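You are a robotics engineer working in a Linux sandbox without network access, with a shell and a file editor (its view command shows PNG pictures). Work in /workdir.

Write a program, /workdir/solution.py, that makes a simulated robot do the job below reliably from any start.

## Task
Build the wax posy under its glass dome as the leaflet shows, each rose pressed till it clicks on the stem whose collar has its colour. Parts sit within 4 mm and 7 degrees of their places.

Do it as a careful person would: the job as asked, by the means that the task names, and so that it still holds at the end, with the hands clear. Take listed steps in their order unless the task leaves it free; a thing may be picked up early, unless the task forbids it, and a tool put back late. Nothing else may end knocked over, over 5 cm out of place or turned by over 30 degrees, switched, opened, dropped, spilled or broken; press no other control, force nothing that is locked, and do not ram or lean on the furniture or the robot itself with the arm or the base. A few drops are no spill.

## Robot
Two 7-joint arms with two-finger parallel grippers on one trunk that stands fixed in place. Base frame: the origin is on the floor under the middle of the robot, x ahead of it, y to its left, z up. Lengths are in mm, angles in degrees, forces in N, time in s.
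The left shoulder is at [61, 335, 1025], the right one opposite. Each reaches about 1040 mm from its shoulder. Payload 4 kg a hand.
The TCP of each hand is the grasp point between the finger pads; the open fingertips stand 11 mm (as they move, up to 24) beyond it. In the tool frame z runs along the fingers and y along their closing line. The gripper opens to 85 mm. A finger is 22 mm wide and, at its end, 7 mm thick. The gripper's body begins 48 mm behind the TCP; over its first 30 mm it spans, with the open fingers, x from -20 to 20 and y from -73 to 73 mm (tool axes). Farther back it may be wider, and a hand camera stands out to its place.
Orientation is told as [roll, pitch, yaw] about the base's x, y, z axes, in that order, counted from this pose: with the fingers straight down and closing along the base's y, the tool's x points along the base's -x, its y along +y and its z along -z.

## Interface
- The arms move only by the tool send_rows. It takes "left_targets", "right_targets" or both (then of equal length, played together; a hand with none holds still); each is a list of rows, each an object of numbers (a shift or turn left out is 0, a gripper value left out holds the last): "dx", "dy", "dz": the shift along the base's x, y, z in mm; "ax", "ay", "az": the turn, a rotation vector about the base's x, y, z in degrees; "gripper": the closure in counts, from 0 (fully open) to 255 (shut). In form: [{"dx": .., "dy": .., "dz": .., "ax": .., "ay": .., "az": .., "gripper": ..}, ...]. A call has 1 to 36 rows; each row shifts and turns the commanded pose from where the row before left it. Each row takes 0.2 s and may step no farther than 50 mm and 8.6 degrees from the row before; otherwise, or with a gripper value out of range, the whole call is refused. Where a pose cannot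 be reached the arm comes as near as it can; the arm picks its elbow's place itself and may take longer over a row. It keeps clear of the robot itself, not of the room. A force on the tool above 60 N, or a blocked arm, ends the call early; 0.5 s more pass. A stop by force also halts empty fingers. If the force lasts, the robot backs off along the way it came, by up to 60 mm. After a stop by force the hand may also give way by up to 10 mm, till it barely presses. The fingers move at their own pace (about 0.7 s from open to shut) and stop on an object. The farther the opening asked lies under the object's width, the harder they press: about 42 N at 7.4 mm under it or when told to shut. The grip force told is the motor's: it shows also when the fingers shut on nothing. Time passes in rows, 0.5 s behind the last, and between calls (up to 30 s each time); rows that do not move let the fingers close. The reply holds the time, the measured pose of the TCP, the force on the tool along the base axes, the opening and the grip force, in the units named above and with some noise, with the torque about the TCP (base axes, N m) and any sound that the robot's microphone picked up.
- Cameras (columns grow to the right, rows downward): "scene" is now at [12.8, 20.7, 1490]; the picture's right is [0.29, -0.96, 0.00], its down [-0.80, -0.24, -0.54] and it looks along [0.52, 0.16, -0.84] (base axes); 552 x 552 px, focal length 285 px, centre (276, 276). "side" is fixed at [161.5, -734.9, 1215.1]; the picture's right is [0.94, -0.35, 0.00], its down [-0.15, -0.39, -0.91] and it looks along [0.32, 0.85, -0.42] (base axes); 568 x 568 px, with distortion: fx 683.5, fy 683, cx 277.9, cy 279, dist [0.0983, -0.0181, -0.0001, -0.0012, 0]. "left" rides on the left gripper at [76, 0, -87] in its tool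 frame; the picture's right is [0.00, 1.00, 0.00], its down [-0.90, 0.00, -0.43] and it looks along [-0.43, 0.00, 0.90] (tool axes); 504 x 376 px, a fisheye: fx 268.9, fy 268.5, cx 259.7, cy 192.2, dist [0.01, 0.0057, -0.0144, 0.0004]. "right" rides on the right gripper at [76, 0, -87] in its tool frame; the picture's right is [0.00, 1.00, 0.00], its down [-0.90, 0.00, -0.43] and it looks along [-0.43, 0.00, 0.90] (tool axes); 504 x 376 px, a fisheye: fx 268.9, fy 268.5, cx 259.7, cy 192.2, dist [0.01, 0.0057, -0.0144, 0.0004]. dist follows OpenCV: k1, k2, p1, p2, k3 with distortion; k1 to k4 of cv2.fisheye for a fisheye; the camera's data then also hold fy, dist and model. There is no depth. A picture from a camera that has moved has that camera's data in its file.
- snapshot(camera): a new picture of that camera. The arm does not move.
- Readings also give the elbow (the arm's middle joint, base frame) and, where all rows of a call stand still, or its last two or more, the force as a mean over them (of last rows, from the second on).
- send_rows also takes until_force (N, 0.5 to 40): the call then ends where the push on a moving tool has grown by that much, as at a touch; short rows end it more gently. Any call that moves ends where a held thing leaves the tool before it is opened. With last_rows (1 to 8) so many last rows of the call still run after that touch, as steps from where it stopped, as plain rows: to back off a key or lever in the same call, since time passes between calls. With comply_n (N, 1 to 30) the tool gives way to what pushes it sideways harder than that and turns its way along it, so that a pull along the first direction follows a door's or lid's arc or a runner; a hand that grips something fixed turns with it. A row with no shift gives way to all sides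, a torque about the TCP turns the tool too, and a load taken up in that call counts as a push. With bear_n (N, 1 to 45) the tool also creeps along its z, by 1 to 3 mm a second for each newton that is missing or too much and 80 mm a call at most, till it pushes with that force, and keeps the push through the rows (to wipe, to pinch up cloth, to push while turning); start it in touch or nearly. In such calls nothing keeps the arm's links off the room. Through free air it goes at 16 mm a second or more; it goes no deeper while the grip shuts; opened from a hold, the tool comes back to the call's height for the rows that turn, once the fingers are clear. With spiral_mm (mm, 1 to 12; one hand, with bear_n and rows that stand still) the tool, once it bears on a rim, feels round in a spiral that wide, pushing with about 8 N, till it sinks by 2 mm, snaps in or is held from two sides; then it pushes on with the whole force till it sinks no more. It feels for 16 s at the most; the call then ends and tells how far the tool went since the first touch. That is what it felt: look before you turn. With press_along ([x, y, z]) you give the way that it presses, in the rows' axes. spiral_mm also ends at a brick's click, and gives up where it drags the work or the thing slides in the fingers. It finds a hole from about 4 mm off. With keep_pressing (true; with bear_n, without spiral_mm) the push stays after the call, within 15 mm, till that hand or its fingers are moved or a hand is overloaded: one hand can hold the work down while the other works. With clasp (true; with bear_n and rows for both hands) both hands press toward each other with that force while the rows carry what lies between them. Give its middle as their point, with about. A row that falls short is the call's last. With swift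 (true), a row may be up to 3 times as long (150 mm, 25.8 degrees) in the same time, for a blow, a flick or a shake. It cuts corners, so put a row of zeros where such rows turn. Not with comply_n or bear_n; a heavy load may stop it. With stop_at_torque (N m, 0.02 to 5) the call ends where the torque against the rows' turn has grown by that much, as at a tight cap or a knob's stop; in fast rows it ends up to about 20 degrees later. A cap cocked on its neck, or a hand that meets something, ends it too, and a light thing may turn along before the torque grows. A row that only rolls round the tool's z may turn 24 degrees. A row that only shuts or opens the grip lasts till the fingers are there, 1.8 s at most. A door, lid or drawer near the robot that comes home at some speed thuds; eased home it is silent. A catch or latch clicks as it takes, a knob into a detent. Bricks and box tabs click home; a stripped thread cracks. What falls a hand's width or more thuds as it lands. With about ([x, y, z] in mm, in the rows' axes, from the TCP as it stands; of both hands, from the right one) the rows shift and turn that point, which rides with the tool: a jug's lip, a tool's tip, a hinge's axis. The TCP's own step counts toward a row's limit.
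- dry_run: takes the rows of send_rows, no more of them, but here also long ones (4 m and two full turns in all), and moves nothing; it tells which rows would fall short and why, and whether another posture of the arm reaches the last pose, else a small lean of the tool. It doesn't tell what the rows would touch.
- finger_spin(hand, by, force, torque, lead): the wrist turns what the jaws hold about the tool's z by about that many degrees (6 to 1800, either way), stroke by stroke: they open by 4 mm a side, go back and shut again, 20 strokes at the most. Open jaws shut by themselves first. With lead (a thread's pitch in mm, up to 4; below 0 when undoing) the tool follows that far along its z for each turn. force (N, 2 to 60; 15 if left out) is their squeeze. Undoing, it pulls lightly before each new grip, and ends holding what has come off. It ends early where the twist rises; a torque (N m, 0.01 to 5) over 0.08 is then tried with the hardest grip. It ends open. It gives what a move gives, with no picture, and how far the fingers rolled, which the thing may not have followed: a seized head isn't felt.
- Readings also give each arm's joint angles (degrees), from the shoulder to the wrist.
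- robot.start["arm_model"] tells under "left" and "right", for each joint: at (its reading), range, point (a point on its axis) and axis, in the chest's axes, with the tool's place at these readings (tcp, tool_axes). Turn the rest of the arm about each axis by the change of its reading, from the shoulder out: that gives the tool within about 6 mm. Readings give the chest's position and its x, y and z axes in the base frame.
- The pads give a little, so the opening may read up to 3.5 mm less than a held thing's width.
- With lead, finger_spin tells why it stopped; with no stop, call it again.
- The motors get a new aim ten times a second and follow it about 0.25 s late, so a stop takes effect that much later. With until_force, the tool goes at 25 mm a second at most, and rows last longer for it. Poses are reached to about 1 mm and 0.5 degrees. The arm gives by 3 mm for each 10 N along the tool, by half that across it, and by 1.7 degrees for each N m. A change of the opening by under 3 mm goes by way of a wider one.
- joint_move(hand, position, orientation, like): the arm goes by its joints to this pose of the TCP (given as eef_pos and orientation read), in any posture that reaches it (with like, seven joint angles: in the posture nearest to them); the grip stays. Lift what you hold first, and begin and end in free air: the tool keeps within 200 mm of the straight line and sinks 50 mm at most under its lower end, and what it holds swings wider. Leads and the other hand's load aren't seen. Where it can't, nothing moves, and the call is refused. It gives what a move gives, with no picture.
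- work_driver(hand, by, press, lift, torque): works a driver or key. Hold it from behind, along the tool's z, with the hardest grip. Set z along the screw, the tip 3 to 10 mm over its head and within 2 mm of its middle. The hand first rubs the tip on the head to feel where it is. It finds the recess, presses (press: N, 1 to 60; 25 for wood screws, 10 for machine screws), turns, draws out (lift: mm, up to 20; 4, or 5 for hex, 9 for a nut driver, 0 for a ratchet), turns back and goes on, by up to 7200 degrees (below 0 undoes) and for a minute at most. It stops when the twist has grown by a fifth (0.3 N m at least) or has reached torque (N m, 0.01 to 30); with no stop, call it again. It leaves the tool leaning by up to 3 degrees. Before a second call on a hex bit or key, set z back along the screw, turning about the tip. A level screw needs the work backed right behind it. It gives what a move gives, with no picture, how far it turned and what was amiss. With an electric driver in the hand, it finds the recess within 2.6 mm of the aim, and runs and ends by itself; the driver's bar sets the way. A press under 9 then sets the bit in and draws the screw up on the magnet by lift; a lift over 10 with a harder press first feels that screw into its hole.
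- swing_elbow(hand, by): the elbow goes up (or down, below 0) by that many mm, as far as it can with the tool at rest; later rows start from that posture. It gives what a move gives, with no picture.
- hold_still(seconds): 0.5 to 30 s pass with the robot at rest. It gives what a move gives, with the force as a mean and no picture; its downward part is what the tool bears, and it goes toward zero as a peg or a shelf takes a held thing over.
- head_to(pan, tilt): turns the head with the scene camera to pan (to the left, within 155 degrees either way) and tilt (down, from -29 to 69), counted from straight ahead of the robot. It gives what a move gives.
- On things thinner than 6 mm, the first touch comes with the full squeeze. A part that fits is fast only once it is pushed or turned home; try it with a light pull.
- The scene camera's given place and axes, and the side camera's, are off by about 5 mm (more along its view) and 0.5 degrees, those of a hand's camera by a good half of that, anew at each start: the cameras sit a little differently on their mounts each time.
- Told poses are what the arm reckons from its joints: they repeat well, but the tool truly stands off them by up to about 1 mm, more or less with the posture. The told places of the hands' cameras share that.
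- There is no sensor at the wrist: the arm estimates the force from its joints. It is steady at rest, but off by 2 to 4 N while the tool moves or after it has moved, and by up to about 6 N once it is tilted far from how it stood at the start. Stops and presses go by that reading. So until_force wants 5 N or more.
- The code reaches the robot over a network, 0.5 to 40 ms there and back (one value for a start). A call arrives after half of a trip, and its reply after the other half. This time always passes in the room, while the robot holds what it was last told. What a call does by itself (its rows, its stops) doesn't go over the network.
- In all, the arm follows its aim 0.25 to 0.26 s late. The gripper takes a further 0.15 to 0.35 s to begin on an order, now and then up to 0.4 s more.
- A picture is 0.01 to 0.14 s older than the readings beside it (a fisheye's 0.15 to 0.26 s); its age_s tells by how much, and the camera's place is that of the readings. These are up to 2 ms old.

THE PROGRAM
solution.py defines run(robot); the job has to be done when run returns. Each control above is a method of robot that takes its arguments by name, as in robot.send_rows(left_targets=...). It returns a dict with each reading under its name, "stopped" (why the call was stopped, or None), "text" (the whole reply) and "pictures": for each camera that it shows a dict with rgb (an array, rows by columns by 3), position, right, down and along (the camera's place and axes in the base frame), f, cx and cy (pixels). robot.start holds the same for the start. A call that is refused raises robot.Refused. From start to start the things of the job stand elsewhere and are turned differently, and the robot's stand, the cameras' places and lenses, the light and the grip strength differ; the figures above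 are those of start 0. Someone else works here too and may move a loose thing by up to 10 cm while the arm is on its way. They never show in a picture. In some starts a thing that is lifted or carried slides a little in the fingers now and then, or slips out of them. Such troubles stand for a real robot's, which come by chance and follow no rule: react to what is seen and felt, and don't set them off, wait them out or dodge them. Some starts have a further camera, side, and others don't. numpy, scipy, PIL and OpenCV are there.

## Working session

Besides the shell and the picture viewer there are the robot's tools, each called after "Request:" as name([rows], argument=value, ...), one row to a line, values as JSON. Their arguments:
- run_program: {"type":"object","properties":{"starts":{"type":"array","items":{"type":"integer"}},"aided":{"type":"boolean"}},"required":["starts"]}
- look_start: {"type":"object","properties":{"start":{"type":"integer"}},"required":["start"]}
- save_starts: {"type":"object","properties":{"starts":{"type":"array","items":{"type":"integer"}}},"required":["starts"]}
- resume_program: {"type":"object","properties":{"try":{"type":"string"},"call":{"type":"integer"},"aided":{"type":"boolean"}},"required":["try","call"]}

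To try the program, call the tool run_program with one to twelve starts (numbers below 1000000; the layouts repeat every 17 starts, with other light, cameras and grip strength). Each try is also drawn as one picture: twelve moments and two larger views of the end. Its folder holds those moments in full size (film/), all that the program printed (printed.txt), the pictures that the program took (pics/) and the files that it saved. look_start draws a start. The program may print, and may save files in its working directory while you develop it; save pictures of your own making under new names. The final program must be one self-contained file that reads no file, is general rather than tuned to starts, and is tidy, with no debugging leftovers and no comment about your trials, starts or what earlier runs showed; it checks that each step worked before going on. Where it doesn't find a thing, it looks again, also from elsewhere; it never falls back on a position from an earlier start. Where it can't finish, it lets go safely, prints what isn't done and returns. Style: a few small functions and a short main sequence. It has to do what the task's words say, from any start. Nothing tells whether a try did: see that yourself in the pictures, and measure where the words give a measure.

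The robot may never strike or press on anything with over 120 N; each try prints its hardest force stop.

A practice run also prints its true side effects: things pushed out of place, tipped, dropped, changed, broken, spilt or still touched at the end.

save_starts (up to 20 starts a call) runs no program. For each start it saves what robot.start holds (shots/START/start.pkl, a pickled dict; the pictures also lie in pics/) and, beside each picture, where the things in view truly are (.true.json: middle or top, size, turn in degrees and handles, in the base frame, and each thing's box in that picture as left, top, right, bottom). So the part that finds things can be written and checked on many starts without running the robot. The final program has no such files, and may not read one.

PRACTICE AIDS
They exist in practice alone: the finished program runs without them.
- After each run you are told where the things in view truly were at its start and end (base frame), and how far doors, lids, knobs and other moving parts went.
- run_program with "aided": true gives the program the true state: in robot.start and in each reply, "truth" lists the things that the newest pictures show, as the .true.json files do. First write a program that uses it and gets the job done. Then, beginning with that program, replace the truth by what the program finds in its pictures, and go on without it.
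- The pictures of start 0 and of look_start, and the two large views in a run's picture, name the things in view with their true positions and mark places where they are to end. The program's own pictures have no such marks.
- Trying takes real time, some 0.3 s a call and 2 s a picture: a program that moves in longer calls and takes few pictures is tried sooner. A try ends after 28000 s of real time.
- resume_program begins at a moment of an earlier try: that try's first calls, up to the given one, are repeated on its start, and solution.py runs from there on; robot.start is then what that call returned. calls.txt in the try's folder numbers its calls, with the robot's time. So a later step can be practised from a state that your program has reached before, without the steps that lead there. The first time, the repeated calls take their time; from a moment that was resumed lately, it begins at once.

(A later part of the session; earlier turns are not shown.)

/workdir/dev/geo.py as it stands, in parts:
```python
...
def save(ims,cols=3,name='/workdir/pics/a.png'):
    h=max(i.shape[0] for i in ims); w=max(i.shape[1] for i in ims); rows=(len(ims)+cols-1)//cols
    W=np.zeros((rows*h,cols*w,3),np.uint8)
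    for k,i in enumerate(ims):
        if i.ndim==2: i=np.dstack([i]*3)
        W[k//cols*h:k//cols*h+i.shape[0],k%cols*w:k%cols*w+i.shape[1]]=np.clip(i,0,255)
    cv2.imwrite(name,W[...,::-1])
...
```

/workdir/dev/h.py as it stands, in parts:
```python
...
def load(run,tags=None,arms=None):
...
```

```bash
cd /workdir && cat dev/hook.py; cat dev/tr.sh; ls runs/033_start185644/pics | head -20; ls runs/033_start185644/film; awk '{print $4}' runs/033_start185644/calls.txt | sort | uniq -c; grep -v "send_rows$\|snapshot$\|dry_run$" runs/033_start185644/calls.txt | head -40
```

```text
# ======================================================== development hooks
import pickle, sys, time, traceback, inspect as inspect_
MAX_MISHAPS, MAX_T, STOP_AT, P_DROP, PERTURB = 6, 2600, None, 0.15, 0
_run = run
def run(robot):
    LOG, F, S = [], open('trace.txt', 'w'), dict(t=0., truth=[], W=None, n=0)
    np.set_printoptions(suppress=True, linewidth=220, precision=1)
    G = globals()
    def note(*a): print('%6.1f' % S['t'], *a, file=F, flush=True)
    def six(T): return np.r_[T[:3, 3], rotvec(T[:3, :3])]
    def where(): return '<'.join([f.function for f in inspect_.stack(0)[2:9] if f.function not in ('w', 'run', '<genexpr>', '<lambda>')][:3])
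    NAMES = {'base': 'walnut base', 'holder': 'green stem holder', 'leaf': 'wax leaf', 'dome': 'glass dome', 'yellow stem': 'short stem', 'red stem': 'medium stem', 'pink stem': 'long stem', 'white stem': 'tall stem', **{c + ' rose': c + ' wax rose' for c in STEMS}}
    def err(part, T):
        if T is None: return 'None'
        c = apply(T, (0, 6, 24) if part.name == 'leaf' else (0, 0, part.corners[:, 2].max() / 2))
        s = 'at %s tilt %.0f' % (c, angle(T[:3, 2], UP)) + (' yaw %.0f' % heading(T[:3, 0]) if part.name in ('leaf', 'holder') else '')
        tr = [t for t in S['truth'] if t['name'] == NAMES[part.name]]
        if tr:
            t = min(tr, key=lambda t: np.linalg.norm(c - t['centre'])); s += ' ERR %s true tilt %s yaw %s' % (c - t['centre'], t['tilt'], t['yaw'])
        return s
    class Spy:
        Refused, start = robot.Refused, robot.start
        def __getattr__(self, name):
            def call(**k):
                if S['t'] > MAX_T or S['n'] > MAX_MISHAPS: raise KeyboardInterrupt
                try: r = getattr(robot, name)(**k)
                except robot.Refused as e: note('   REFUSED', name, str(e)[:400], str(k)[:200]); raise
                if name == 'joint_move': note('   joint_move', r['text'][:200].replace('\n', ' | '))
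                S['t'] = r.get('clock', S['t'])
                if r.get('truth') is not None and name == 'snapshot': S['truth'] = r['truth']
                if name == 'snapshot': S['pic'] = r['pictures'][k['camera']]
                if name == 'dry_run' and 'every row is in reach' not in r['text']: note('   dry', r['text'][:300].replace('\n', ' | '))
                if name == 'send_rows':
                    x = {a: b for a, b in r.items() if not a.startswith(('left_', 'right_', 'chest', 'head', 'stops so far', 'left joints', 'right joints')) and a not in ('clock', 'text', 'pictures', 'truth') and b}
                    if x: note('   reply', str(x)[:400])
                    S['last'] = r
                    for a, b in k.items():
                        if a.endswith('_targets') and b == [{'dz': -2.5}]: S.setdefault('z', []).append((r[a[:-7] + 'eef_pos'][2], r[a[:-7] + 'ft_force'][2]))
                if name == 'swing_elbow': note('   elbow', round(k['by']))
                return r
            return call
    def wrap_(owner, name, after, before=None):
        f = getattr(owner, name) if owner else G[name]
        def w(*a, **k):
            pre = before(*a, **k) if before else None
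            t0 = time.process_time(); r = f(*a, **k); S['cpu'] = time.process_time() - t0; after(r, pre, *a, **k); return r
        setattr(owner, name, w) if owner else G.__setitem__(name, w)
    def looked(v, pre, arm):
        v.n = len(LOG); W = S['W']
        LOG.append(dict(tag=where(), cam=arm.side, pic=S['pic'], pose=arm.pose, opening=arm.opening, truth=S['truth'], mount=arm.mount, t=S['t'], table=arm.table_colour,
                        part=arm.part and W.parts.index(arm.part), hold=arm.hold, poses=[p.pose for p in W.parts], done=[p.done for p in W.parts]))
        if 'sweep' not in where() or arm.joints[1] < 5: note('  look', v.n, where(), arm.course(arm.pose), 'j', np.int32(arm.joints))
    wrap_(Arm, 'look', looked)
    wrap_(World, '__init__', lambda r, p, w, *a: S.__setitem__('W', w))
    def surveyed(r, p, W):
        S['truth'] = [t for l in LOG[-10:] for t in l['truth']]
        note('SURVEY table %.1f' % W.table.height, 'mounts', [six(a.mount) for a in W.arms], 'cpu %.0f' % S['cpu'])
        for q in W.parts:
            if not q.done: note('    ', q.name, '%.2f' % q.score, 'ODD' if q.doubtful else '', err(q, q.pose))
    wrap_(None, 'survey', surveyed)
    def dump(W, parts):
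        S['k'] = S.get('k', 0) + 1
        import gzip
        pickle.dump(dict(table=W.table.__dict__, poses=[p.pose for p in W.parts], done=[p.done for p in W.parts], arms=[a.pose for a in W.arms], joints=[a.joints for a in W.arms], busy=W.arms.index(W.busy), truth=S['truth']), gzip.open('choose%d.pkl' % S['k'], 'wb', 1))
        if parts[0].name == STOP_AT: raise KeyboardInterrupt
    wrap_(None, 'choose', lambda *a: None, dump)
    wrap_(None, 'choose', lambda p, _, W, parts: note('PLAN', S['k'], p.part.name, p.arm.side, 'direct' if p.direct else 'ROUGH', 'cost %.1f' % p.cost, p.arm.course(p.hand), 'open %.0f' % p.opening, 'lean %.0f' % angle(-p.hand[:3, 2], p.part.pose[:3, 2]), 'cpu %.1f' % S['cpu']))
    wrap_(None, 'settle', lambda r, p, *a, **k: S.__setitem__('score', r[0]))
    wrap_(None, 'still_there', lambda r, pre, W, part, view: note('  still', r, 'score %.2f/%.2f' % (S['score'], part.score), 'moved', apply(part.pose, part.mark) - apply(pre, part.mark), err(part, part.pose)), lambda W, part, view: part.pose)
    wrap_(None, 'inspect', lambda r, pre, W, part: note('INSPECT', part.name, 'score %.2f' % part.score, err(part, part.pose), 'cpu %.0f' % S['cpu']))
    wrap_(None, 'has_slid', lambda r, pre, arm, view: note('  slid', r, 'share %.2f' % S['shares'][-1], apply(S['T'], arm.part.grip) - apply(arm.hold, arm.part.grip), rotvec(S['T'][:3, :3] @ arm.hold[:3, :3].T), err(arm.part, view.hand @ arm.hold)))
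    wrap_(None, 'take', lambda r, p, W, plan: note('  take', r, 'opening', plan.arm.opening, 'F', S['last'].get(plan.arm.side + '_ft_force')))
    def fitted_(r, p, *a, **k): S.setdefault('shares', []).append(r[1]); S['shares'] = S['shares'][-9:]; S['T'] = r[0]
    wrap_(None, 'fit', fitted_)
    wrap_(None, 'measure_hold', lambda r, pre, arm, view: note('  hold', 'share %.2f' % max(S['shares']), 'moved', apply(arm.hold, arm.part.grip) - apply(pre, arm.part.grip), rotvec(arm.hold[:3, :3] @ pre[:3, :3].T), err(arm.part, view.hand @ arm.hold)), lambda arm, view: arm.hold)
    wrap_(Part, 'refresh', lambda r, pre, part, views, *a: note('  refresh', part.name, 'share %.2f' % S['shares'][-1], 'presence %.2f' % presence(part, part.pose, views), 'moved', part.pose[:3, 3] - pre[:3, 3], err(part, part.pose)), lambda part, views, *a: part.pose)
    wrap_(None, 'feel_down', lambda r, pre, arm, hand, *a: note('  feel left %.1f of %d' % (r, arm.part.depth), 'xy', arm.pose[:2, 3] - hand[:2, 3], 'snap' * arm.part.clicked, 'steps', -np.diff([pre] + [z for z, f in S['z']]), 'Fz', np.int32([f for z, f in S['z']][-3:])), lambda arm, *a: S.__setitem__('z', []) or arm.pose[2, 3])
    wrap_(Arm, 'touch', lambda r, pre, arm, T: r > 1.5 and note('  touch left %.1f' % r))
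    wrap_(None, 'lay_down', lambda r, pre, W, arm: note('  laid down', arm.course(arm.pose)))
    wrap_(Mishap, '__init__', lambda r, p, e, text: S.__setitem__('n', S['n'] + 1) or note('MISHAP', text, where(), S['W'].busy and (S['W'].busy.course(S['W'].busy.pose), np.int32(S['W'].busy.joints))))
    rng = np.random.default_rng(int(abs(sum(robot.start['left_eef_pos']) + sum(robot.start['right_joint angles'])) * 10))
    def drop(arm, what):
        note('INJECT', what, arm.part.name, arm.course(arm.pose)); arm.part.drop = None
        arm.grip(arm.opening + 14); arm.grip(0)
    def before_put(W, arm):
        p = arm.part
        if not hasattr(p, 'drop'): p.drop = p.name != 'dome' and rng.random() < P_DROP and int(rng.uniform(3, 32))
    wrap_(None, 'put', lambda *a: None, before_put)
    true_up_ = G['true_up']
    def state(W, part):
        t = {x['name']: x for x in S['truth']}; h, q = t.get(NAMES['holder']), t.get(NAMES[part.name])
        est = np.linalg.norm(apply(part.righted(part.pose) - part.pose, part.corners), axis=1).max()
        if not h or not q: return 'est %.1f ?' % est
        y = wrap(h['yaw'] - 30, 120); d = getattr(part.support, 'direction', None)
        so = np.array(h['centre']) + (0 if d is None else 29.1) * toward(y + (d or 0))
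        return 'est %.1f true %.1f t%d yaw %d' % (est, apart(np.array(q['centre']), so), q['tilt'], y)
    def true_up(W, arm, part):
        def one(tag):
            a, n = state(W, part), len(LOG); true_up_(W, arm, part)
            if len(LOG) > n or part.clicks: note('TRUE', tag, part.name, a, '->', state(W, part), 'cycles', (len(LOG) - n) // 2)
        one('nat')
        k = sum(p.done for p in W.parts)
        for _ in range(PERTURB * part.clicks or (PERTURB > 0 and k in (6,))):
            a = rng.uniform(0, 360); real = part.righted; count = [0]
            R = rot(*(1.7 if part.name[0] == 'w' else 3.2) * toward(a)) if part.clicks else rot(z=rng.choice([-6, 6]))
            pivot = part.support.places()[0][:3, 3] + part.support.depth / 2 * UP if part.clicks else part.pose[:3, 3]
            def fake(T):
                count[0] += 1
                return turned(real(T), R, pivot) if count[0] <= 3 else T
            part.righted = fake
            try: true_up_(W, arm, part)
            finally: del part.righted
            one('inj')
    G['true_up'] = true_up
    send_ = Arm.send
    def send(arm, rows):
        n = getattr(arm.part, 'drop', None)
        if n and n <= len(rows): send_(arm, rows[:n]); drop(arm, 'carry')
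        elif n: arm.part.drop -= len(rows)
        send_(arm, rows)
    Arm.send = send
    try:
        _run(Spy())
    except KeyboardInterrupt:
        print('ABORTED')
    except Exception:
        note(traceback.format_exc()); print(traceback.format_exc()[-600:])
    finally:
        print('t=%.0f' % S['t']); pickle.dump(LOG, open('log.pkl', 'wb'))
#!/bin/sh
# dev/tr.sh run from to : compact trace
awk -v a=${2:-0} -v b=${3:-99999} '$1+0>=a && $1+0<=b' runs/$1/trace.txt | grep -vE "^ *[0-9.]+      [a-z]+ .*(at|None)|SURVEY|elbow" | grep -vE "${4:-NOTHING}" | sed -E 's/ +/ /g; s/\[ /[/g; s/array//g; s/, dtype=int32//; s/<install[_a-z<>]*//; s/true tilt/tt/' | cut -c1-${W:-170}
000_left.json
000_left.png
000_right.json
000_right.png
000_scene.json
000_scene.png
000_side.json
000_side.png
016_left.json
016_left.png
025_left.json
025_left.png
031_left.json
031_left.png
038_left.json
038_left.png
045_left.json
045_left.png
057_right.json
057_right.png
00_0s.png
01_46s.png
02_147s.png
03_264s.png
04_421s.png
05_692s.png
06_1050s.png
07_1292s.png
08_1590s.png
09_1961s.png
10_2677s.png
11_3067s.png
     36 dry_run
   2321 send_rows
    394 snapshot
     14 swing_elbow
45 54.3 s swing_elbow
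212 292.1 s swing_elbow
525 729.4 s swing_elbow
865 1061.3 s swing_elbow
1055 1265.3 s swing_elbow
1245 1462.7 s swing_elbow
1435 1668.4 s swing_elbow
1625 1873.7 s swing_elbow
1815 2077.5 s swing_elbow
2005 2273.6 s swing_elbow
2195 2476.7 s swing_elbow
2385 2672.9 s swing_elbow
2392 2680.1 s swing_elbow
2576 2871.6 s swing_elbow
```

```bash
cd /workdir && ls runs/033_start971020/film; grep -v "send_rows$\|snapshot$\|dry_run$\|swing_elbow$" runs/033_start971020/calls.txt | head -20; ls -la --time-style=full-iso runs/033_*/film.png runs/033_*/solution.py | awk '{print $7, $9}'
```

```text
00_0s.png
01_68s.png
02_239s.png
03_468s.png
04_875s.png
05_1197s.png
06_1808s.png
07_2467s.png
08_3034s.png
09_3540s.png
10_4349s.png
11_4947s.png
00:00:00.000000000 runs/033_start184945/film.png
11:44:17.676376191 runs/033_start184945/solution.py
00:00:00.000000000 runs/033_start185644/film.png
11:44:42.862497791 runs/033_start185644/solution.py
00:00:00.000000000 runs/033_start221755/film.png
11:44:18.434198410 runs/033_start221755/solution.py
00:00:00.000000000 runs/033_start233528/film.png
11:45:13.748952445 runs/033_start233528/solution.py
00:00:00.000000000 runs/033_start240228/film.png
11:45:01.056636232 runs/033_start240228/solution.py
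00:00:00.000000000 runs/033_start322478/film.png
11:44:18.257237726 runs/033_start322478/solution.py
00:00:00.000000000 runs/033_start349611/film.png
11:44:14.165121779 runs/033_start349611/solution.py
00:00:00.000000000 runs/033_start600924/film.png
11:44:34.756306962 runs/033_start600924/solution.py
00:00:00.000000000 runs/033_start6101/film.png
11:44:42.278326727 runs/033_start6101/solution.py
00:00:00.000000000 runs/033_start862036/film.png
11:44:38.091155601 runs/033_start862036/solution.py
00:00:00.000000000 runs/033_start971020/film.png
11:45:04.911741397 runs/033_start971020/solution.py
00:00:00.000000000 runs/033_start972131/film.png
11:45:12.516894769 runs/033_start972131/solution.py
```

```bash
cd /workdir && cat runs/033_start185644/pics/016_left.json; cat > dev/camtr.py <<'E'
import sys, json, glob, numpy as np, re
from scipy.spatial.transform import Rotation
run, a, b = sys.argv[1], int(sys.argv[2]), int(sys.argv[3])
calls = {int(l.split()[0]): l.split()[1:] for l in open(f'runs/{run}/calls.txt')}
fs = sorted(glob.glob(f'runs/{run}/pics/*.json'), key=lambda f: int(f.split('/')[-1].split('_')[0]))
C = np.array([[0,1,0],[-.9,0,-.43],[-.43,0,.9]]).T
np.set_printoptions(suppress=True, precision=0)
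for f in fs:
    n, cam = f.split('/')[-1][:-5].split('_'); n = int(n)
    if not a <= n <= b or cam not in ('left', 'right'): continue
    d = json.load(open(f))
    R = np.array([d['right'], d['down'], d['along']]).T @ np.linalg.inv(C)
    p = np.array(d['position']) - R @ [76, 0, -87]
    print(n, calls.get(n), cam, p, 'z', np.round(R[:, 2] * 100), 'yaw %.0f' % np.degrees(np.arctan2(-R[1, 0], -R[0, 0])))
E
python3 dev/camtr.py 033_start185644 700 1260
```

```text
{"position": [259.8, 49.2, 1122.4], "right": [0.0003, 1.0, -0.0], "down": [0.8124, -0.0002, 0.5831], "along": [0.5831, -0.0002, -0.8124], "f": 268.9, "cx": 259.7, "cy": 192.2, "fy": 268.5, "dist": [0.01, 0.0057, -0.0144, 0.0004], "model": "fisheye", "age_s": 0.197}701 ['888.7', 's', 'send_rows'] left [483.  55. 987.] z [ -8. -33. -94.] yaw -104
704 ['890.9', 's', 'send_rows'] left [481.  55. 879.] z [ -7. -33. -94.] yaw -105
717 ['899.9', 's', 'snapshot'] left [481.  55. 837.] z [ -7. -33. -95.] yaw -104
721 ['904.4', 's', 'send_rows'] left [481.  55. 877.] z [ -7. -33. -95.] yaw -104
729 ['912.5', 's', 'send_rows'] left [ 454. -176.  921.] z [-17. -30. -94.] yaw -120
732 ['917.1', 's', 'send_rows'] left [ 454. -178.  887.] z [-17. -30. -94.] yaw -120
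741 ['934.4', 's', 'snapshot'] left [ 453.   55. 1015.] z [-10. -32. -94.] yaw -105
744 ['936.8', 's', 'send_rows'] left [452.  56. 921.] z [ -7. -33. -94.] yaw -105
761 ['955.4', 's', 'send_rows'] left [452.  55. 866.] z [ -8. -32. -95.] yaw -105
766 ['959.2', 's', 'send_rows'] left [452.  56. 905.] z [ -8. -32. -95.] yaw -105
774 ['965.2', 's', 'send_rows'] left [ 304. -241.  846.] z [-24. -24. -94.] yaw -135
777 ['967.0', 's', 'send_rows'] left [ 302. -241.  812.] z [-24. -24. -94.] yaw -135
790 ['976.3', 's', 'send_rows'] right [ 289. -178.  866.] z [  -0.   -0. -100.] yaw 0
796 ['983.6', 's', 'send_rows'] right [ 289. -244.  866.] z [   0.   -1. -100.] yaw -3
802 ['989.7', 's', 'snapshot'] right [ 310. -307.  867.] z [   0.   -0. -100.] yaw -18
813 ['999.0', 's', 'send_rows'] left [466. 242. 905.] z [   0.   -0. -100.] yaw 12
819 ['1008.7', 's', 'send_rows'] left [406. 177. 875.] z [   0.   -0. -100.] yaw -0
825 ['1015.5', 's', 'send_rows'] left [467. 111. 885.] z [  -0.    0. -100.] yaw 0
831 ['1019.7', 's', 'send_rows'] left [421. 115. 886.] z [  -0.    0. -100.] yaw 0
837 ['1023.9', 's', 'send_rows'] left [361.  50. 884.] z [  -0.    0. -100.] yaw -0
843 ['1029.0', 's', 'send_rows'] left [420. -15. 885.] z [   0.   -0. -100.] yaw -0
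852 ['1035.9', 's', 'send_rows'] right [ 349. -313.  876.] z [  -0.    0. -100.] yaw -21
858 ['1049.8', 's', 'send_rows'] right [ 389. -244.  876.] z [   0.   -0. -100.] yaw -9
865 ['1061.3', 's', 'swing_elbow'] right [ 349. -174.  876.] z [   0.   -0. -100.] yaw -0
875 ['1069.2', 's', 'send_rows'] left [546. 107. 885.] z [  -0.   -0. -100.] yaw 0
881 ['1074.2', 's', 'send_rows'] left [547. 175. 885.] z [  -0.   -0. -100.] yaw 8
887 ['1078.9', 's', 'send_rows'] left [547. 247. 885.] z [  -0.    1. -100.] yaw 15
893 ['1090.0', 's', 'send_rows'] left [500. -21. 895.] z [  -0.    0. -100.] yaw -0
899 ['1095.1', 's', 'send_rows'] left [540.  50. 895.] z [   0.    1. -100.] yaw 0
905 ['1100.1', 's', 'send_rows'] left [501. 120. 894.] z [  -0.   -0. -100.] yaw -0
920 ['1111.2', 's', 'send_rows'] left [ 400.  375. 1000.] z [  -1.    0. -100.] yaw 32
926 ['1130.2', 's', 'send_rows'] left [480. 325. 999.] z [ 31.  13. -94.] yaw 23
932 ['1135.5', 's', 'send_rows'] left [ 481.  204. 1000.] z [ 34.  -1. -94.] yaw -0
938 ['1139.7', 's', 'send_rows'] left [ 380.  154. 1000.] z [   0.   -1. -100.] yaw 0
947 ['1152.4', 's', 'send_rows'] right [380.  75. 998.] z [  -0.    0. -100.] yaw -0
953 ['1160.0', 's', 'snapshot'] right [401.  24. 998.] z [ 35.  -0. -94.] yaw 0
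959 ['1165.2', 's', 'snapshot'] right [400. -74. 998.] z [ 34.  -0. -94.] yaw 0
966 ['1170.4', 's', 'send_rows'] right [ 380. -126.  997.] z [  -1.   -1. -100.] yaw -0
972 ['1174.5', 's', 'send_rows'] right [ 380. -225.  998.] z [   0.   -0. -100.] yaw -6
978 ['1178.8', 's', 'send_rows'] right [ 479. -276.  998.] z [ 34.  -6. -94.] yaw -11
984 ['1183.7', 's', 'send_rows'] right [ 291. -189.  854.] z [   0.    0. -100.] yaw 0
990 ['1193.3', 's', 'send_rows'] right [ 310. -253.  854.] z [  -0.    0. -100.] yaw -5
996 ['1197.8', 's', 'send_rows'] right [ 310. -317.  853.] z [  -0.   -1. -100.] yaw -21
1006 ['1208.3', 's', 'send_rows'] left [466. 241. 907.] z [   0.   -0. -100.] yaw 12
1013 ['1218.8', 's', 'send_rows'] left [407. 175. 875.] z [  -1.   -0. -100.] yaw 0
1019 ['1223.6', 's', 'send_rows'] left [467. 112. 885.] z [   0.    0. -100.] yaw -0
1025 ['1228.7', 's', 'send_rows'] left [420. 114. 884.] z [  -0.   -0. -100.] yaw -0
1031 ['1233.8', 's', 'send_rows'] left [360.  50. 884.] z [  -0.    0. -100.] yaw 0
1037 ['1238.1', 's', 'send_rows'] left [420. -15. 884.] z [   0.   -0. -100.] yaw 0
1046 ['1247.3', 's', 'send_rows'] right [ 346. -323.  864.] z [  -0.    0. -100.] yaw -22
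1052 ['1259.8', 's', 'send_rows'] right [ 386. -253.  865.] z [   1.    0. -100.] yaw -11
1058 ['1267.5', 's', 'snapshot'] right [ 346. -183.  864.] z [  -0.    0. -100.] yaw 0
1068 ['1276.2', 's', 'send_rows'] left [546. 105. 885.] z [  -0.   -0. -100.] yaw -0
1074 ['1280.9', 's', 'send_rows'] left [547. 176. 885.] z [   0.   -0. -100.] yaw 8
1081 ['1290.9', 's', 'send_rows'] left [547. 247. 885.] z [   0.   -1. -100.] yaw 15
1087 ['1295.3', 's', 'send_rows'] left [500. -20. 894.] z [   0.   -0. -100.] yaw 0
1093 ['1300.0', 's', 'send_rows'] left [540.  49. 894.] z [   0.   -0. -100.] yaw 0
1099 ['1304.7', 's', 'send_rows'] left [500. 120. 895.] z [  -1.    0. -100.] yaw 0
1113 ['1316.3', 's', 'send_rows'] left [400. 374. 999.] z [   0.    0. -100.] yaw 32
1119 ['1335.2', 's', 'send_rows'] left [480. 324. 999.] z [ 33.  13. -94.] yaw 22
1125 ['1339.3', 's', 'send_rows'] left [ 480.  205. 1000.] z [ 34.  -0. -94.] yaw 0
1131 ['1343.4', 's', 'send_rows'] left [380. 154. 999.] z [  -0.   -0. -100.] yaw -0
1141 ['1357.9', 's', 'send_rows'] right [379.  74. 998.] z [  -0.    0. -100.] yaw 0
1147 ['1362.2', 's', 'send_rows'] right [399.  25. 998.] z [ 35.  -0. -94.] yaw -0
1153 ['1366.5', 's', 'send_rows'] right [400. -75. 998.] z [ 35.   0. -94.] yaw -0
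1159 ['1370.7', 's', 'send_rows'] right [ 379. -125.  997.] z [  -0.    0. -100.] yaw -0
1165 ['1375.0', 's', 'send_rows'] right [ 380. -225.  998.] z [  -0.   -0. -100.] yaw -6
1171 ['1379.3', 's', 'send_rows'] right [ 479. -275.  997.] z [ 34.  -6. -94.] yaw -11
1177 ['1387.2', 's', 'send_rows'] right [ 291. -187.  854.] z [  -0.   -0. -100.] yaw -0
1183 ['1393.0', 's', 'send_rows'] right [ 310. -252.  854.] z [   0.   -1. -100.] yaw -5
1189 ['1397.3', 's', 'send_rows'] right [ 311. -317.  854.] z [   0.   -0. -100.] yaw -20
1199 ['1410.4', 's', 'send_rows'] left [467. 241. 906.] z [  -0.   -1. -100.] yaw 12
1206 ['1419.4', 's', 'send_rows'] left [407. 176. 875.] z [  -1.    0. -100.] yaw 1
1212 ['1423.5', 's', 'send_rows'] left [466. 112. 886.] z [   0.   -1. -100.] yaw 0
1218 ['1428.8', 's', 'send_rows'] left [420. 115. 884.] z [  -1.    0. -100.] yaw 0
1224 ['1433.2', 's', 'send_rows'] left [360.  50. 885.] z [  -0.   -0. -100.] yaw 0
1230 ['1438.3', 's', 'send_rows'] left [419. -16. 885.] z [   0.   -0. -100.] yaw 0
1239 ['1452.5', 's', 'send_rows'] right [ 345. -323.  864.] z [  -0.    0. -100.] yaw -23
1245 ['1462.7', 's', 'swing_elbow'] right [ 385. -253.  864.] z [  -0.   -0. -100.] yaw -11
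1251 ['1468.2', 's', 'send_rows'] right [ 346. -183.  864.] z [  -1.    1. -100.] yaw -0
```

```bash
cd /workdir && python3 dev/camtr.py 033_start971020 380 900 | cut -d']' -f2- | awk '{printf "%s\n", $0}' | head -0; python3 dev/camtr.py 033_start971020 380 830 | sed -E "s/\[?'//g; s/, s, [a-z_]+\]//"
```

```text
380 433.4 left [ 529.  326. 1001.] z [   0.   -0. -100.] yaw 24
386 438.0 left [ 550.  275. 1002.] z [ 33.   9. -94.] yaw 16
392 442.6 left [ 550.  155. 1002.] z [ 35.   0. -94.] yaw 0
400 449.9 left [ 529.  105. 1001.] z [   0.   -0. -100.] yaw 0
409 476.1 right [ 529.   25. 1000.] z [   1.    0. -100.] yaw 0
415 482.3 right [549. -25. 999.] z [ 34.   0. -94.] yaw -0
422 494.8 right [ 550. -125. 1000.] z [ 34.  -1. -94.] yaw 0
428 499.4 right [ 529. -175. 1000.] z [  -1.   -0. -100.] yaw -6
434 504.0 right [ 529. -275. 1000.] z [  -0.   -0. -100.] yaw -18
440 507.7 right [ 549. -325. 1000.] z [ 31. -13. -94.] yaw -23
449 514.9 right [ 588. -193.  880.] z [  0. -34. -94.] yaw -90
452 516.7 right [ 587. -192.  845.] z [  0. -34. -94.] yaw -90
463 529.1 right [585.  18. 944.] z [ -1.  34. -94.] yaw 92
466 532.1 right [585.  21. 944.] z [ -3.  29. -96.] yaw 91
469 533.9 right [585.  19. 866.] z [ -2.  30. -96.] yaw 91
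481 542.5 right [585.  20. 824.] z [ -3.  30. -96.] yaw 91
485 544.8 right [585.  19. 863.] z [ -3.  30. -96.] yaw 91
493 553.2 right [ 595. -167.  893.] z [ -9.  32. -94.] yaw 105
497 556.3 right [ 595. -167.  859.] z [ -9.  33. -94.] yaw 105
506 565.9 right [627.  -3. 984.] z [  8.  34. -94.] yaw 77
509 568.4 right [627.  -3. 878.] z [  7.  33. -94.] yaw 77
521 576.8 right [627.  -4. 837.] z [  7.  33. -94.] yaw 76
525 579.6 right [627.  -4. 876.] z [  7.  33. -94.] yaw 76
534 592.4 right [ 582. -246.  922.] z [ -0.  34. -94.] yaw 90
537 595.0 right [ 582. -246.  888.] z [  0.  34. -94.] yaw 90
546 600.8 right [ 599.   -5. 1015.] z [ -1.  34. -94.] yaw 92
549 604.7 right [600.  -5. 920.] z [ -3.  33. -95.] yaw 93
568 629.2 right [600.  -5. 866.] z [ -3.  33. -95.] yaw 94
572 631.5 right [600.  -4. 905.] z [ -4.  33. -95.] yaw 94
578 636.1 right [ 585. -250.  868.] z [  -0.    0. -100.] yaw -16
584 640.1 right [ 526. -315.  867.] z [  -0.    0. -100.] yaw -23
590 646.7 right [ 585. -380.  868.] z [  -0.   -1. -100.] yaw -30
599 656.7 right [ 615. -312.  847.] z [  0. -34. -94.] yaw -90
602 662.9 right [ 616. -312.  812.] z [  0. -35. -94.] yaw -90
611 672.0 right [588. -30. 894.] z [ -9.  34. -94.] yaw 105
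614 673.6 right [588. -31. 871.] z [ -9.  34. -94.] yaw 105
626 683.0 right [589. -32. 874.] z [ -9.  34. -94.] yaw 105
635 695.2 right [ 508. -292.  846.] z [ -9.  33. -94.] yaw 105
638 698.2 right [ 508. -292.  813.] z [ -9.  33. -94.] yaw 105
653 709.3 left [ 530.  325. 1001.] z [   0.   -0. -100.] yaw 24
659 714.0 left [ 550.  275. 1001.] z [ 33.  10. -94.] yaw 16
666 729.3 left [ 550.  155. 1001.] z [ 34.  -0. -94.] yaw 0
672 734.3 left [ 530.  105. 1000.] z [   0.   -0. -100.] yaw 0
681 740.8 right [ 529.   25. 1000.] z [  -0.    1. -100.] yaw 0
687 746.8 right [ 550.  -25. 1000.] z [ 34.   0. -94.] yaw 0
693 751.0 right [ 550. -125. 1000.] z [ 34.   0. -94.] yaw 0
699 755.2 right [ 529. -176.  999.] z [  -0.   -0. -100.] yaw -6
706 760.5 right [ 529. -274. 1000.] z [  -0.    0. -100.] yaw -18
712 764.8 right [ 549. -324. 1000.] z [ 32. -14. -94.] yaw -23
718 769.0 right [ 477. -228.  875.] z [  -0.    0. -100.] yaw -10
724 773.8 right [ 418. -292.  875.] z [  -1.   -0. -100.] yaw -18
730 777.9 right [ 477. -357.  875.] z [  -0.   -0. -100.] yaw -28
736 782.1 right [569.  64. 885.] z [  -0.    0. -100.] yaw 0
743 793.9 right [509.  -0. 884.] z [  -1.    0. -100.] yaw -0
749 798.9 right [569. -64. 885.] z [   0.   -0. -100.] yaw 0
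755 803.7 right [ 558. -363.  885.] z [   0.   -0. -100.] yaw -28
761 808.3 right [ 597. -293.  885.] z [  -0.    0. -100.] yaw -21
767 816.1 right [ 558. -223.  885.] z [  -0.    0. -100.] yaw -12
773 823.6 right [650. -69. 896.] z [   1.    0. -100.] yaw -1
779 828.4 right [630.   0. 894.] z [   0.   -0. -100.] yaw 0
785 833.7 right [589.  71. 895.] z [  -1.    1. -100.] yaw 0
796 842.9 left [ 450.  326. 1001.] z [   0.    0. -100.] yaw 24
802 847.9 left [ 491.  275. 1001.] z [ 33.   9. -94.] yaw 14
808 862.3 left [ 470.  155. 1001.] z [ 34.   0. -94.] yaw -0
814 866.6 left [ 451.  105. 1000.] z [  -0.   -0. -100.] yaw -0
823 875.1 right [ 449.   25. 1000.] z [  -0.   -0. -100.] yaw 0
829 880.1 right [ 469.  -25. 1000.] z [ 35.  -0. -94.] yaw 0
```

```bash
cd /workdir && python3 - <<'E'
from PIL import Image
r='runs/033_start185644/'
ims=[Image.open(r+'pics/774_left.png'),Image.open(r+'pics/777_left.png'),Image.open(r+'pics/790_right.png'),Image.open(r+'pics/796_right.png'),Image.open(r+'film/06_1050s.png').resize((376,376)),Image.open(r+'film/05_692s.png').resize((376,376))]
W=Image.new('RGB',(504*3,376*2))
for i,m in enumerate(ims): W.paste(m,(i%3*504,i//3*376))
W.save('pics/f1.png')
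E
sed -n 788,812p runs/033_start185644/calls.txt | tr '\n' ';'; echo; sed -n 925,945p runs/033_start185644/calls.txt | tr '\n' ';'; cat src/45_map.py
```

```text
788 974.4 s send_rows;789 975.5 s send_rows;790 976.3 s send_rows;791 977.0 s send_rows;792 977.9 s send_rows;793 977.9 s snapshot;794 979.2 s send_rows;795 982.9 s send_rows;796 983.6 s send_rows;797 984.6 s send_rows;798 987.1 s send_rows;799 988.0 s send_rows;800 988.8 s send_rows;801 989.7 s send_rows;802 989.7 s snapshot;803 990.5 s send_rows;804 992.2 s send_rows;805 992.9 s send_rows;806 993.6 s send_rows;807 994.5 s send_rows;808 994.6 s snapshot;809 995.4 s send_rows;810 996.6 s send_rows;811 997.3 s send_rows;812 998.0 s send_rows;
925 1115.5 s snapshot;926 1130.2 s send_rows;927 1132.1 s send_rows;928 1133.0 s send_rows;929 1133.7 s send_rows;930 1134.7 s send_rows;931 1134.7 s snapshot;932 1135.5 s send_rows;933 1136.5 s send_rows;934 1137.2 s send_rows;935 1138.0 s send_rows;936 1138.9 s send_rows;937 1138.9 s snapshot;938 1139.7 s send_rows;939 1140.6 s send_rows;940 1141.4 s send_rows;941 1142.1 s send_rows;942 1143.0 s send_rows;943 1143.0 s snapshot;944 1148.5 s send_rows;945 1150.2 s send_rows;# ---------------------------------------------------------------- the table and what stands on it

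CELL = 2
GRID = np.dstack(np.meshgrid(np.arange(100., 1000, CELL), np.arange(-600., 800, CELL), [0.], indexing='ij'))[..., :3]


def disc(radius):
    return cv2.getStructuringElement(cv2.MORPH_ELLIPSE, (2 * round(radius / CELL) + 1,) * 2)


def opened(mask, radius):
    return cv2.morphologyEx(np.uint8(mask), cv2.MORPH_OPEN, disc(radius))


def cells(points):
    index = np.clip(np.round((points[..., :2] - GRID[0, 0, :2]) / CELL), 0, np.array(GRID.shape[:2]) - 1).astype(int)
    return index[..., 0], index[..., 1]


def distances(point):
    return apart(GRID, point)


def blobs(mask):
    """The connected areas of a mask, the largest first."""
    _, labels, stats, _ = cv2.connectedComponentsWithStats(np.uint8(mask))
    return [labels == i for i in 1 + np.argsort(-stats[1:, cv2.CC_STAT_AREA])]


def from_above(views, colour, z):
    """For each cell of the grid, how many views show that colour there at that height, and how many see it."""
    shown, seen = 0, 0
    for view in views:
        pixels = view.pixels(GRID + z * UP)
        free = view.sample(view.free, pixels) > 0.9
        shown, seen = shown + free * view.sample(view.masks[colour], pixels), seen + free
    return shown, seen


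def emboss(relief, shape, T):
    """Raises a map of heights to the top of a shape."""
    layer = np.zeros_like(relief)
    slices = []
    for piece in shape:
        corners = apply(T, piece.corners)
        slices += [(level, corners[corners[:, 2] > level - 1]) for level in np.unique(np.ceil(corners[:, 2]))]
    for level, corners in best_first(slices)[::-1]:
        cv2.fillConvexPoly(layer, cv2.convexHull(np.int32(np.c_[cells(corners)[::-1]])), float(level))
    np.maximum(relief, layer, out=relief)


def find_rest(blob, views, height):
    """Shape and pose of the wooden rest that best explains an area of the map."""
    corners = cv2.boxPoints(cv2.minAreaRect(np.float32(GRID[blob, :2])))
    short, long = sorted((corners[1] - corners[0], corners[2] - corners[1]), key=np.linalg.norm)
    guess = pose(rot(z=heading(long) + 90), [*corners.mean(0), height])
    near = sorted(views, key=lambda view: np.linalg.norm(view.eye[:3, 3] - guess[:3, 3]))[:4]
    fits = [(shape, *fit(shape[:1], guess @ pose(p=[0, slide, 0]), near, [4, 8, 1, 0, 0, 3]))
            for shape in (REST_SHAPES[:1] if np.linalg.norm(short) > 70 else REST_SHAPES[1:]) for slide in (-12, 0, 12)]
    return best_first((share + overlap(shape[:1], T, near), shape, T) for shape, T, share in fits)[0][1:]


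def find_leaflet(blob):
    """For each cell, how far it lies behind the foot of the leaflet whose shadow in the map is the blob."""
    columns = np.flatnonzero(blob.any(0))
    y, front = GRID[0, columns, 1], GRID[blob[:, columns].argmax(0), 0, 0]
    slope, start = siegelslopes(front, y)
    behind = GRID[..., 0] - start - slope * GRID[..., 1] + 6
    ends = GRID[blob & (abs(behind - 60) < 30), 1]
    return np.where(abs(GRID[..., 1] - (ends.min() + ends.max()) / 2) < np.ptp(ends) / 2 + 4, behind, -1)


class Table:
    """Maps of what stays put: the table's top, the rests, the leaflet, the wall and other people's things."""

    def __init__(self, views, base):
        self.height, self.middle = base[2, 3], base[:3, 3]
        self.bare = blobs(opened(from_above(views, 'table', self.height)[0] > 0.9, 4))[0]
        top = cv2.fillConvexPoly(np.uint8(self.bare), cv2.convexHull(cv2.findNonZero(np.uint8(self.bare))), 1)
        shown, seen = from_above(views, 'wood', self.height + 9)
        wood = cv2.morphologyEx(opened((shown > 0.45 * seen + 0.5) * top, 3), cv2.MORPH_CLOSE, np.ones((1, 21)))
        self.taken = (top > 0) & ~self.bare & (wood == 0) & (distances(self.middle) > 80)
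        behind = find_leaflet(blobs(opened(self.taken, 25))[0])
        self.taken &= behind < 0
        self.top = (cv2.dilate(top, disc(14)) > 0) & (behind < 14)
        self.relief = np.float32(self.height + np.clip(behind / np.tan(np.radians(12)), 0, 300))
        self.relief[(cv2.dilate(top, disc(4)) == 0) & (behind < 0)] -= 15
        self.relief[GRID[..., 0] > GRID[top > 0, 0].max() - 4] = 2000
        for blob in blobs(wood):
            if blob.sum() * CELL ** 2 > 2500:
                emboss(self.relief, *find_rest(blob, views, self.height))

    def holds(self, points):
        return self.top[cells(points)] & (apart(points, self.middle) < KIT_RADIUS)

    def add_strangers(self, parts):
        """Whatever large thing is no part of the kit is given a wide berth."""
        for part in parts:
            if part.pose is not None:
                self.taken &= distances(part.pose[:3, 3]) > 50 + np.ptp(part.corners[:, 0]) / 2
        self.relief = np.maximum(self.relief, opened(self.taken, 16) * np.float32(self.height + 140))
```

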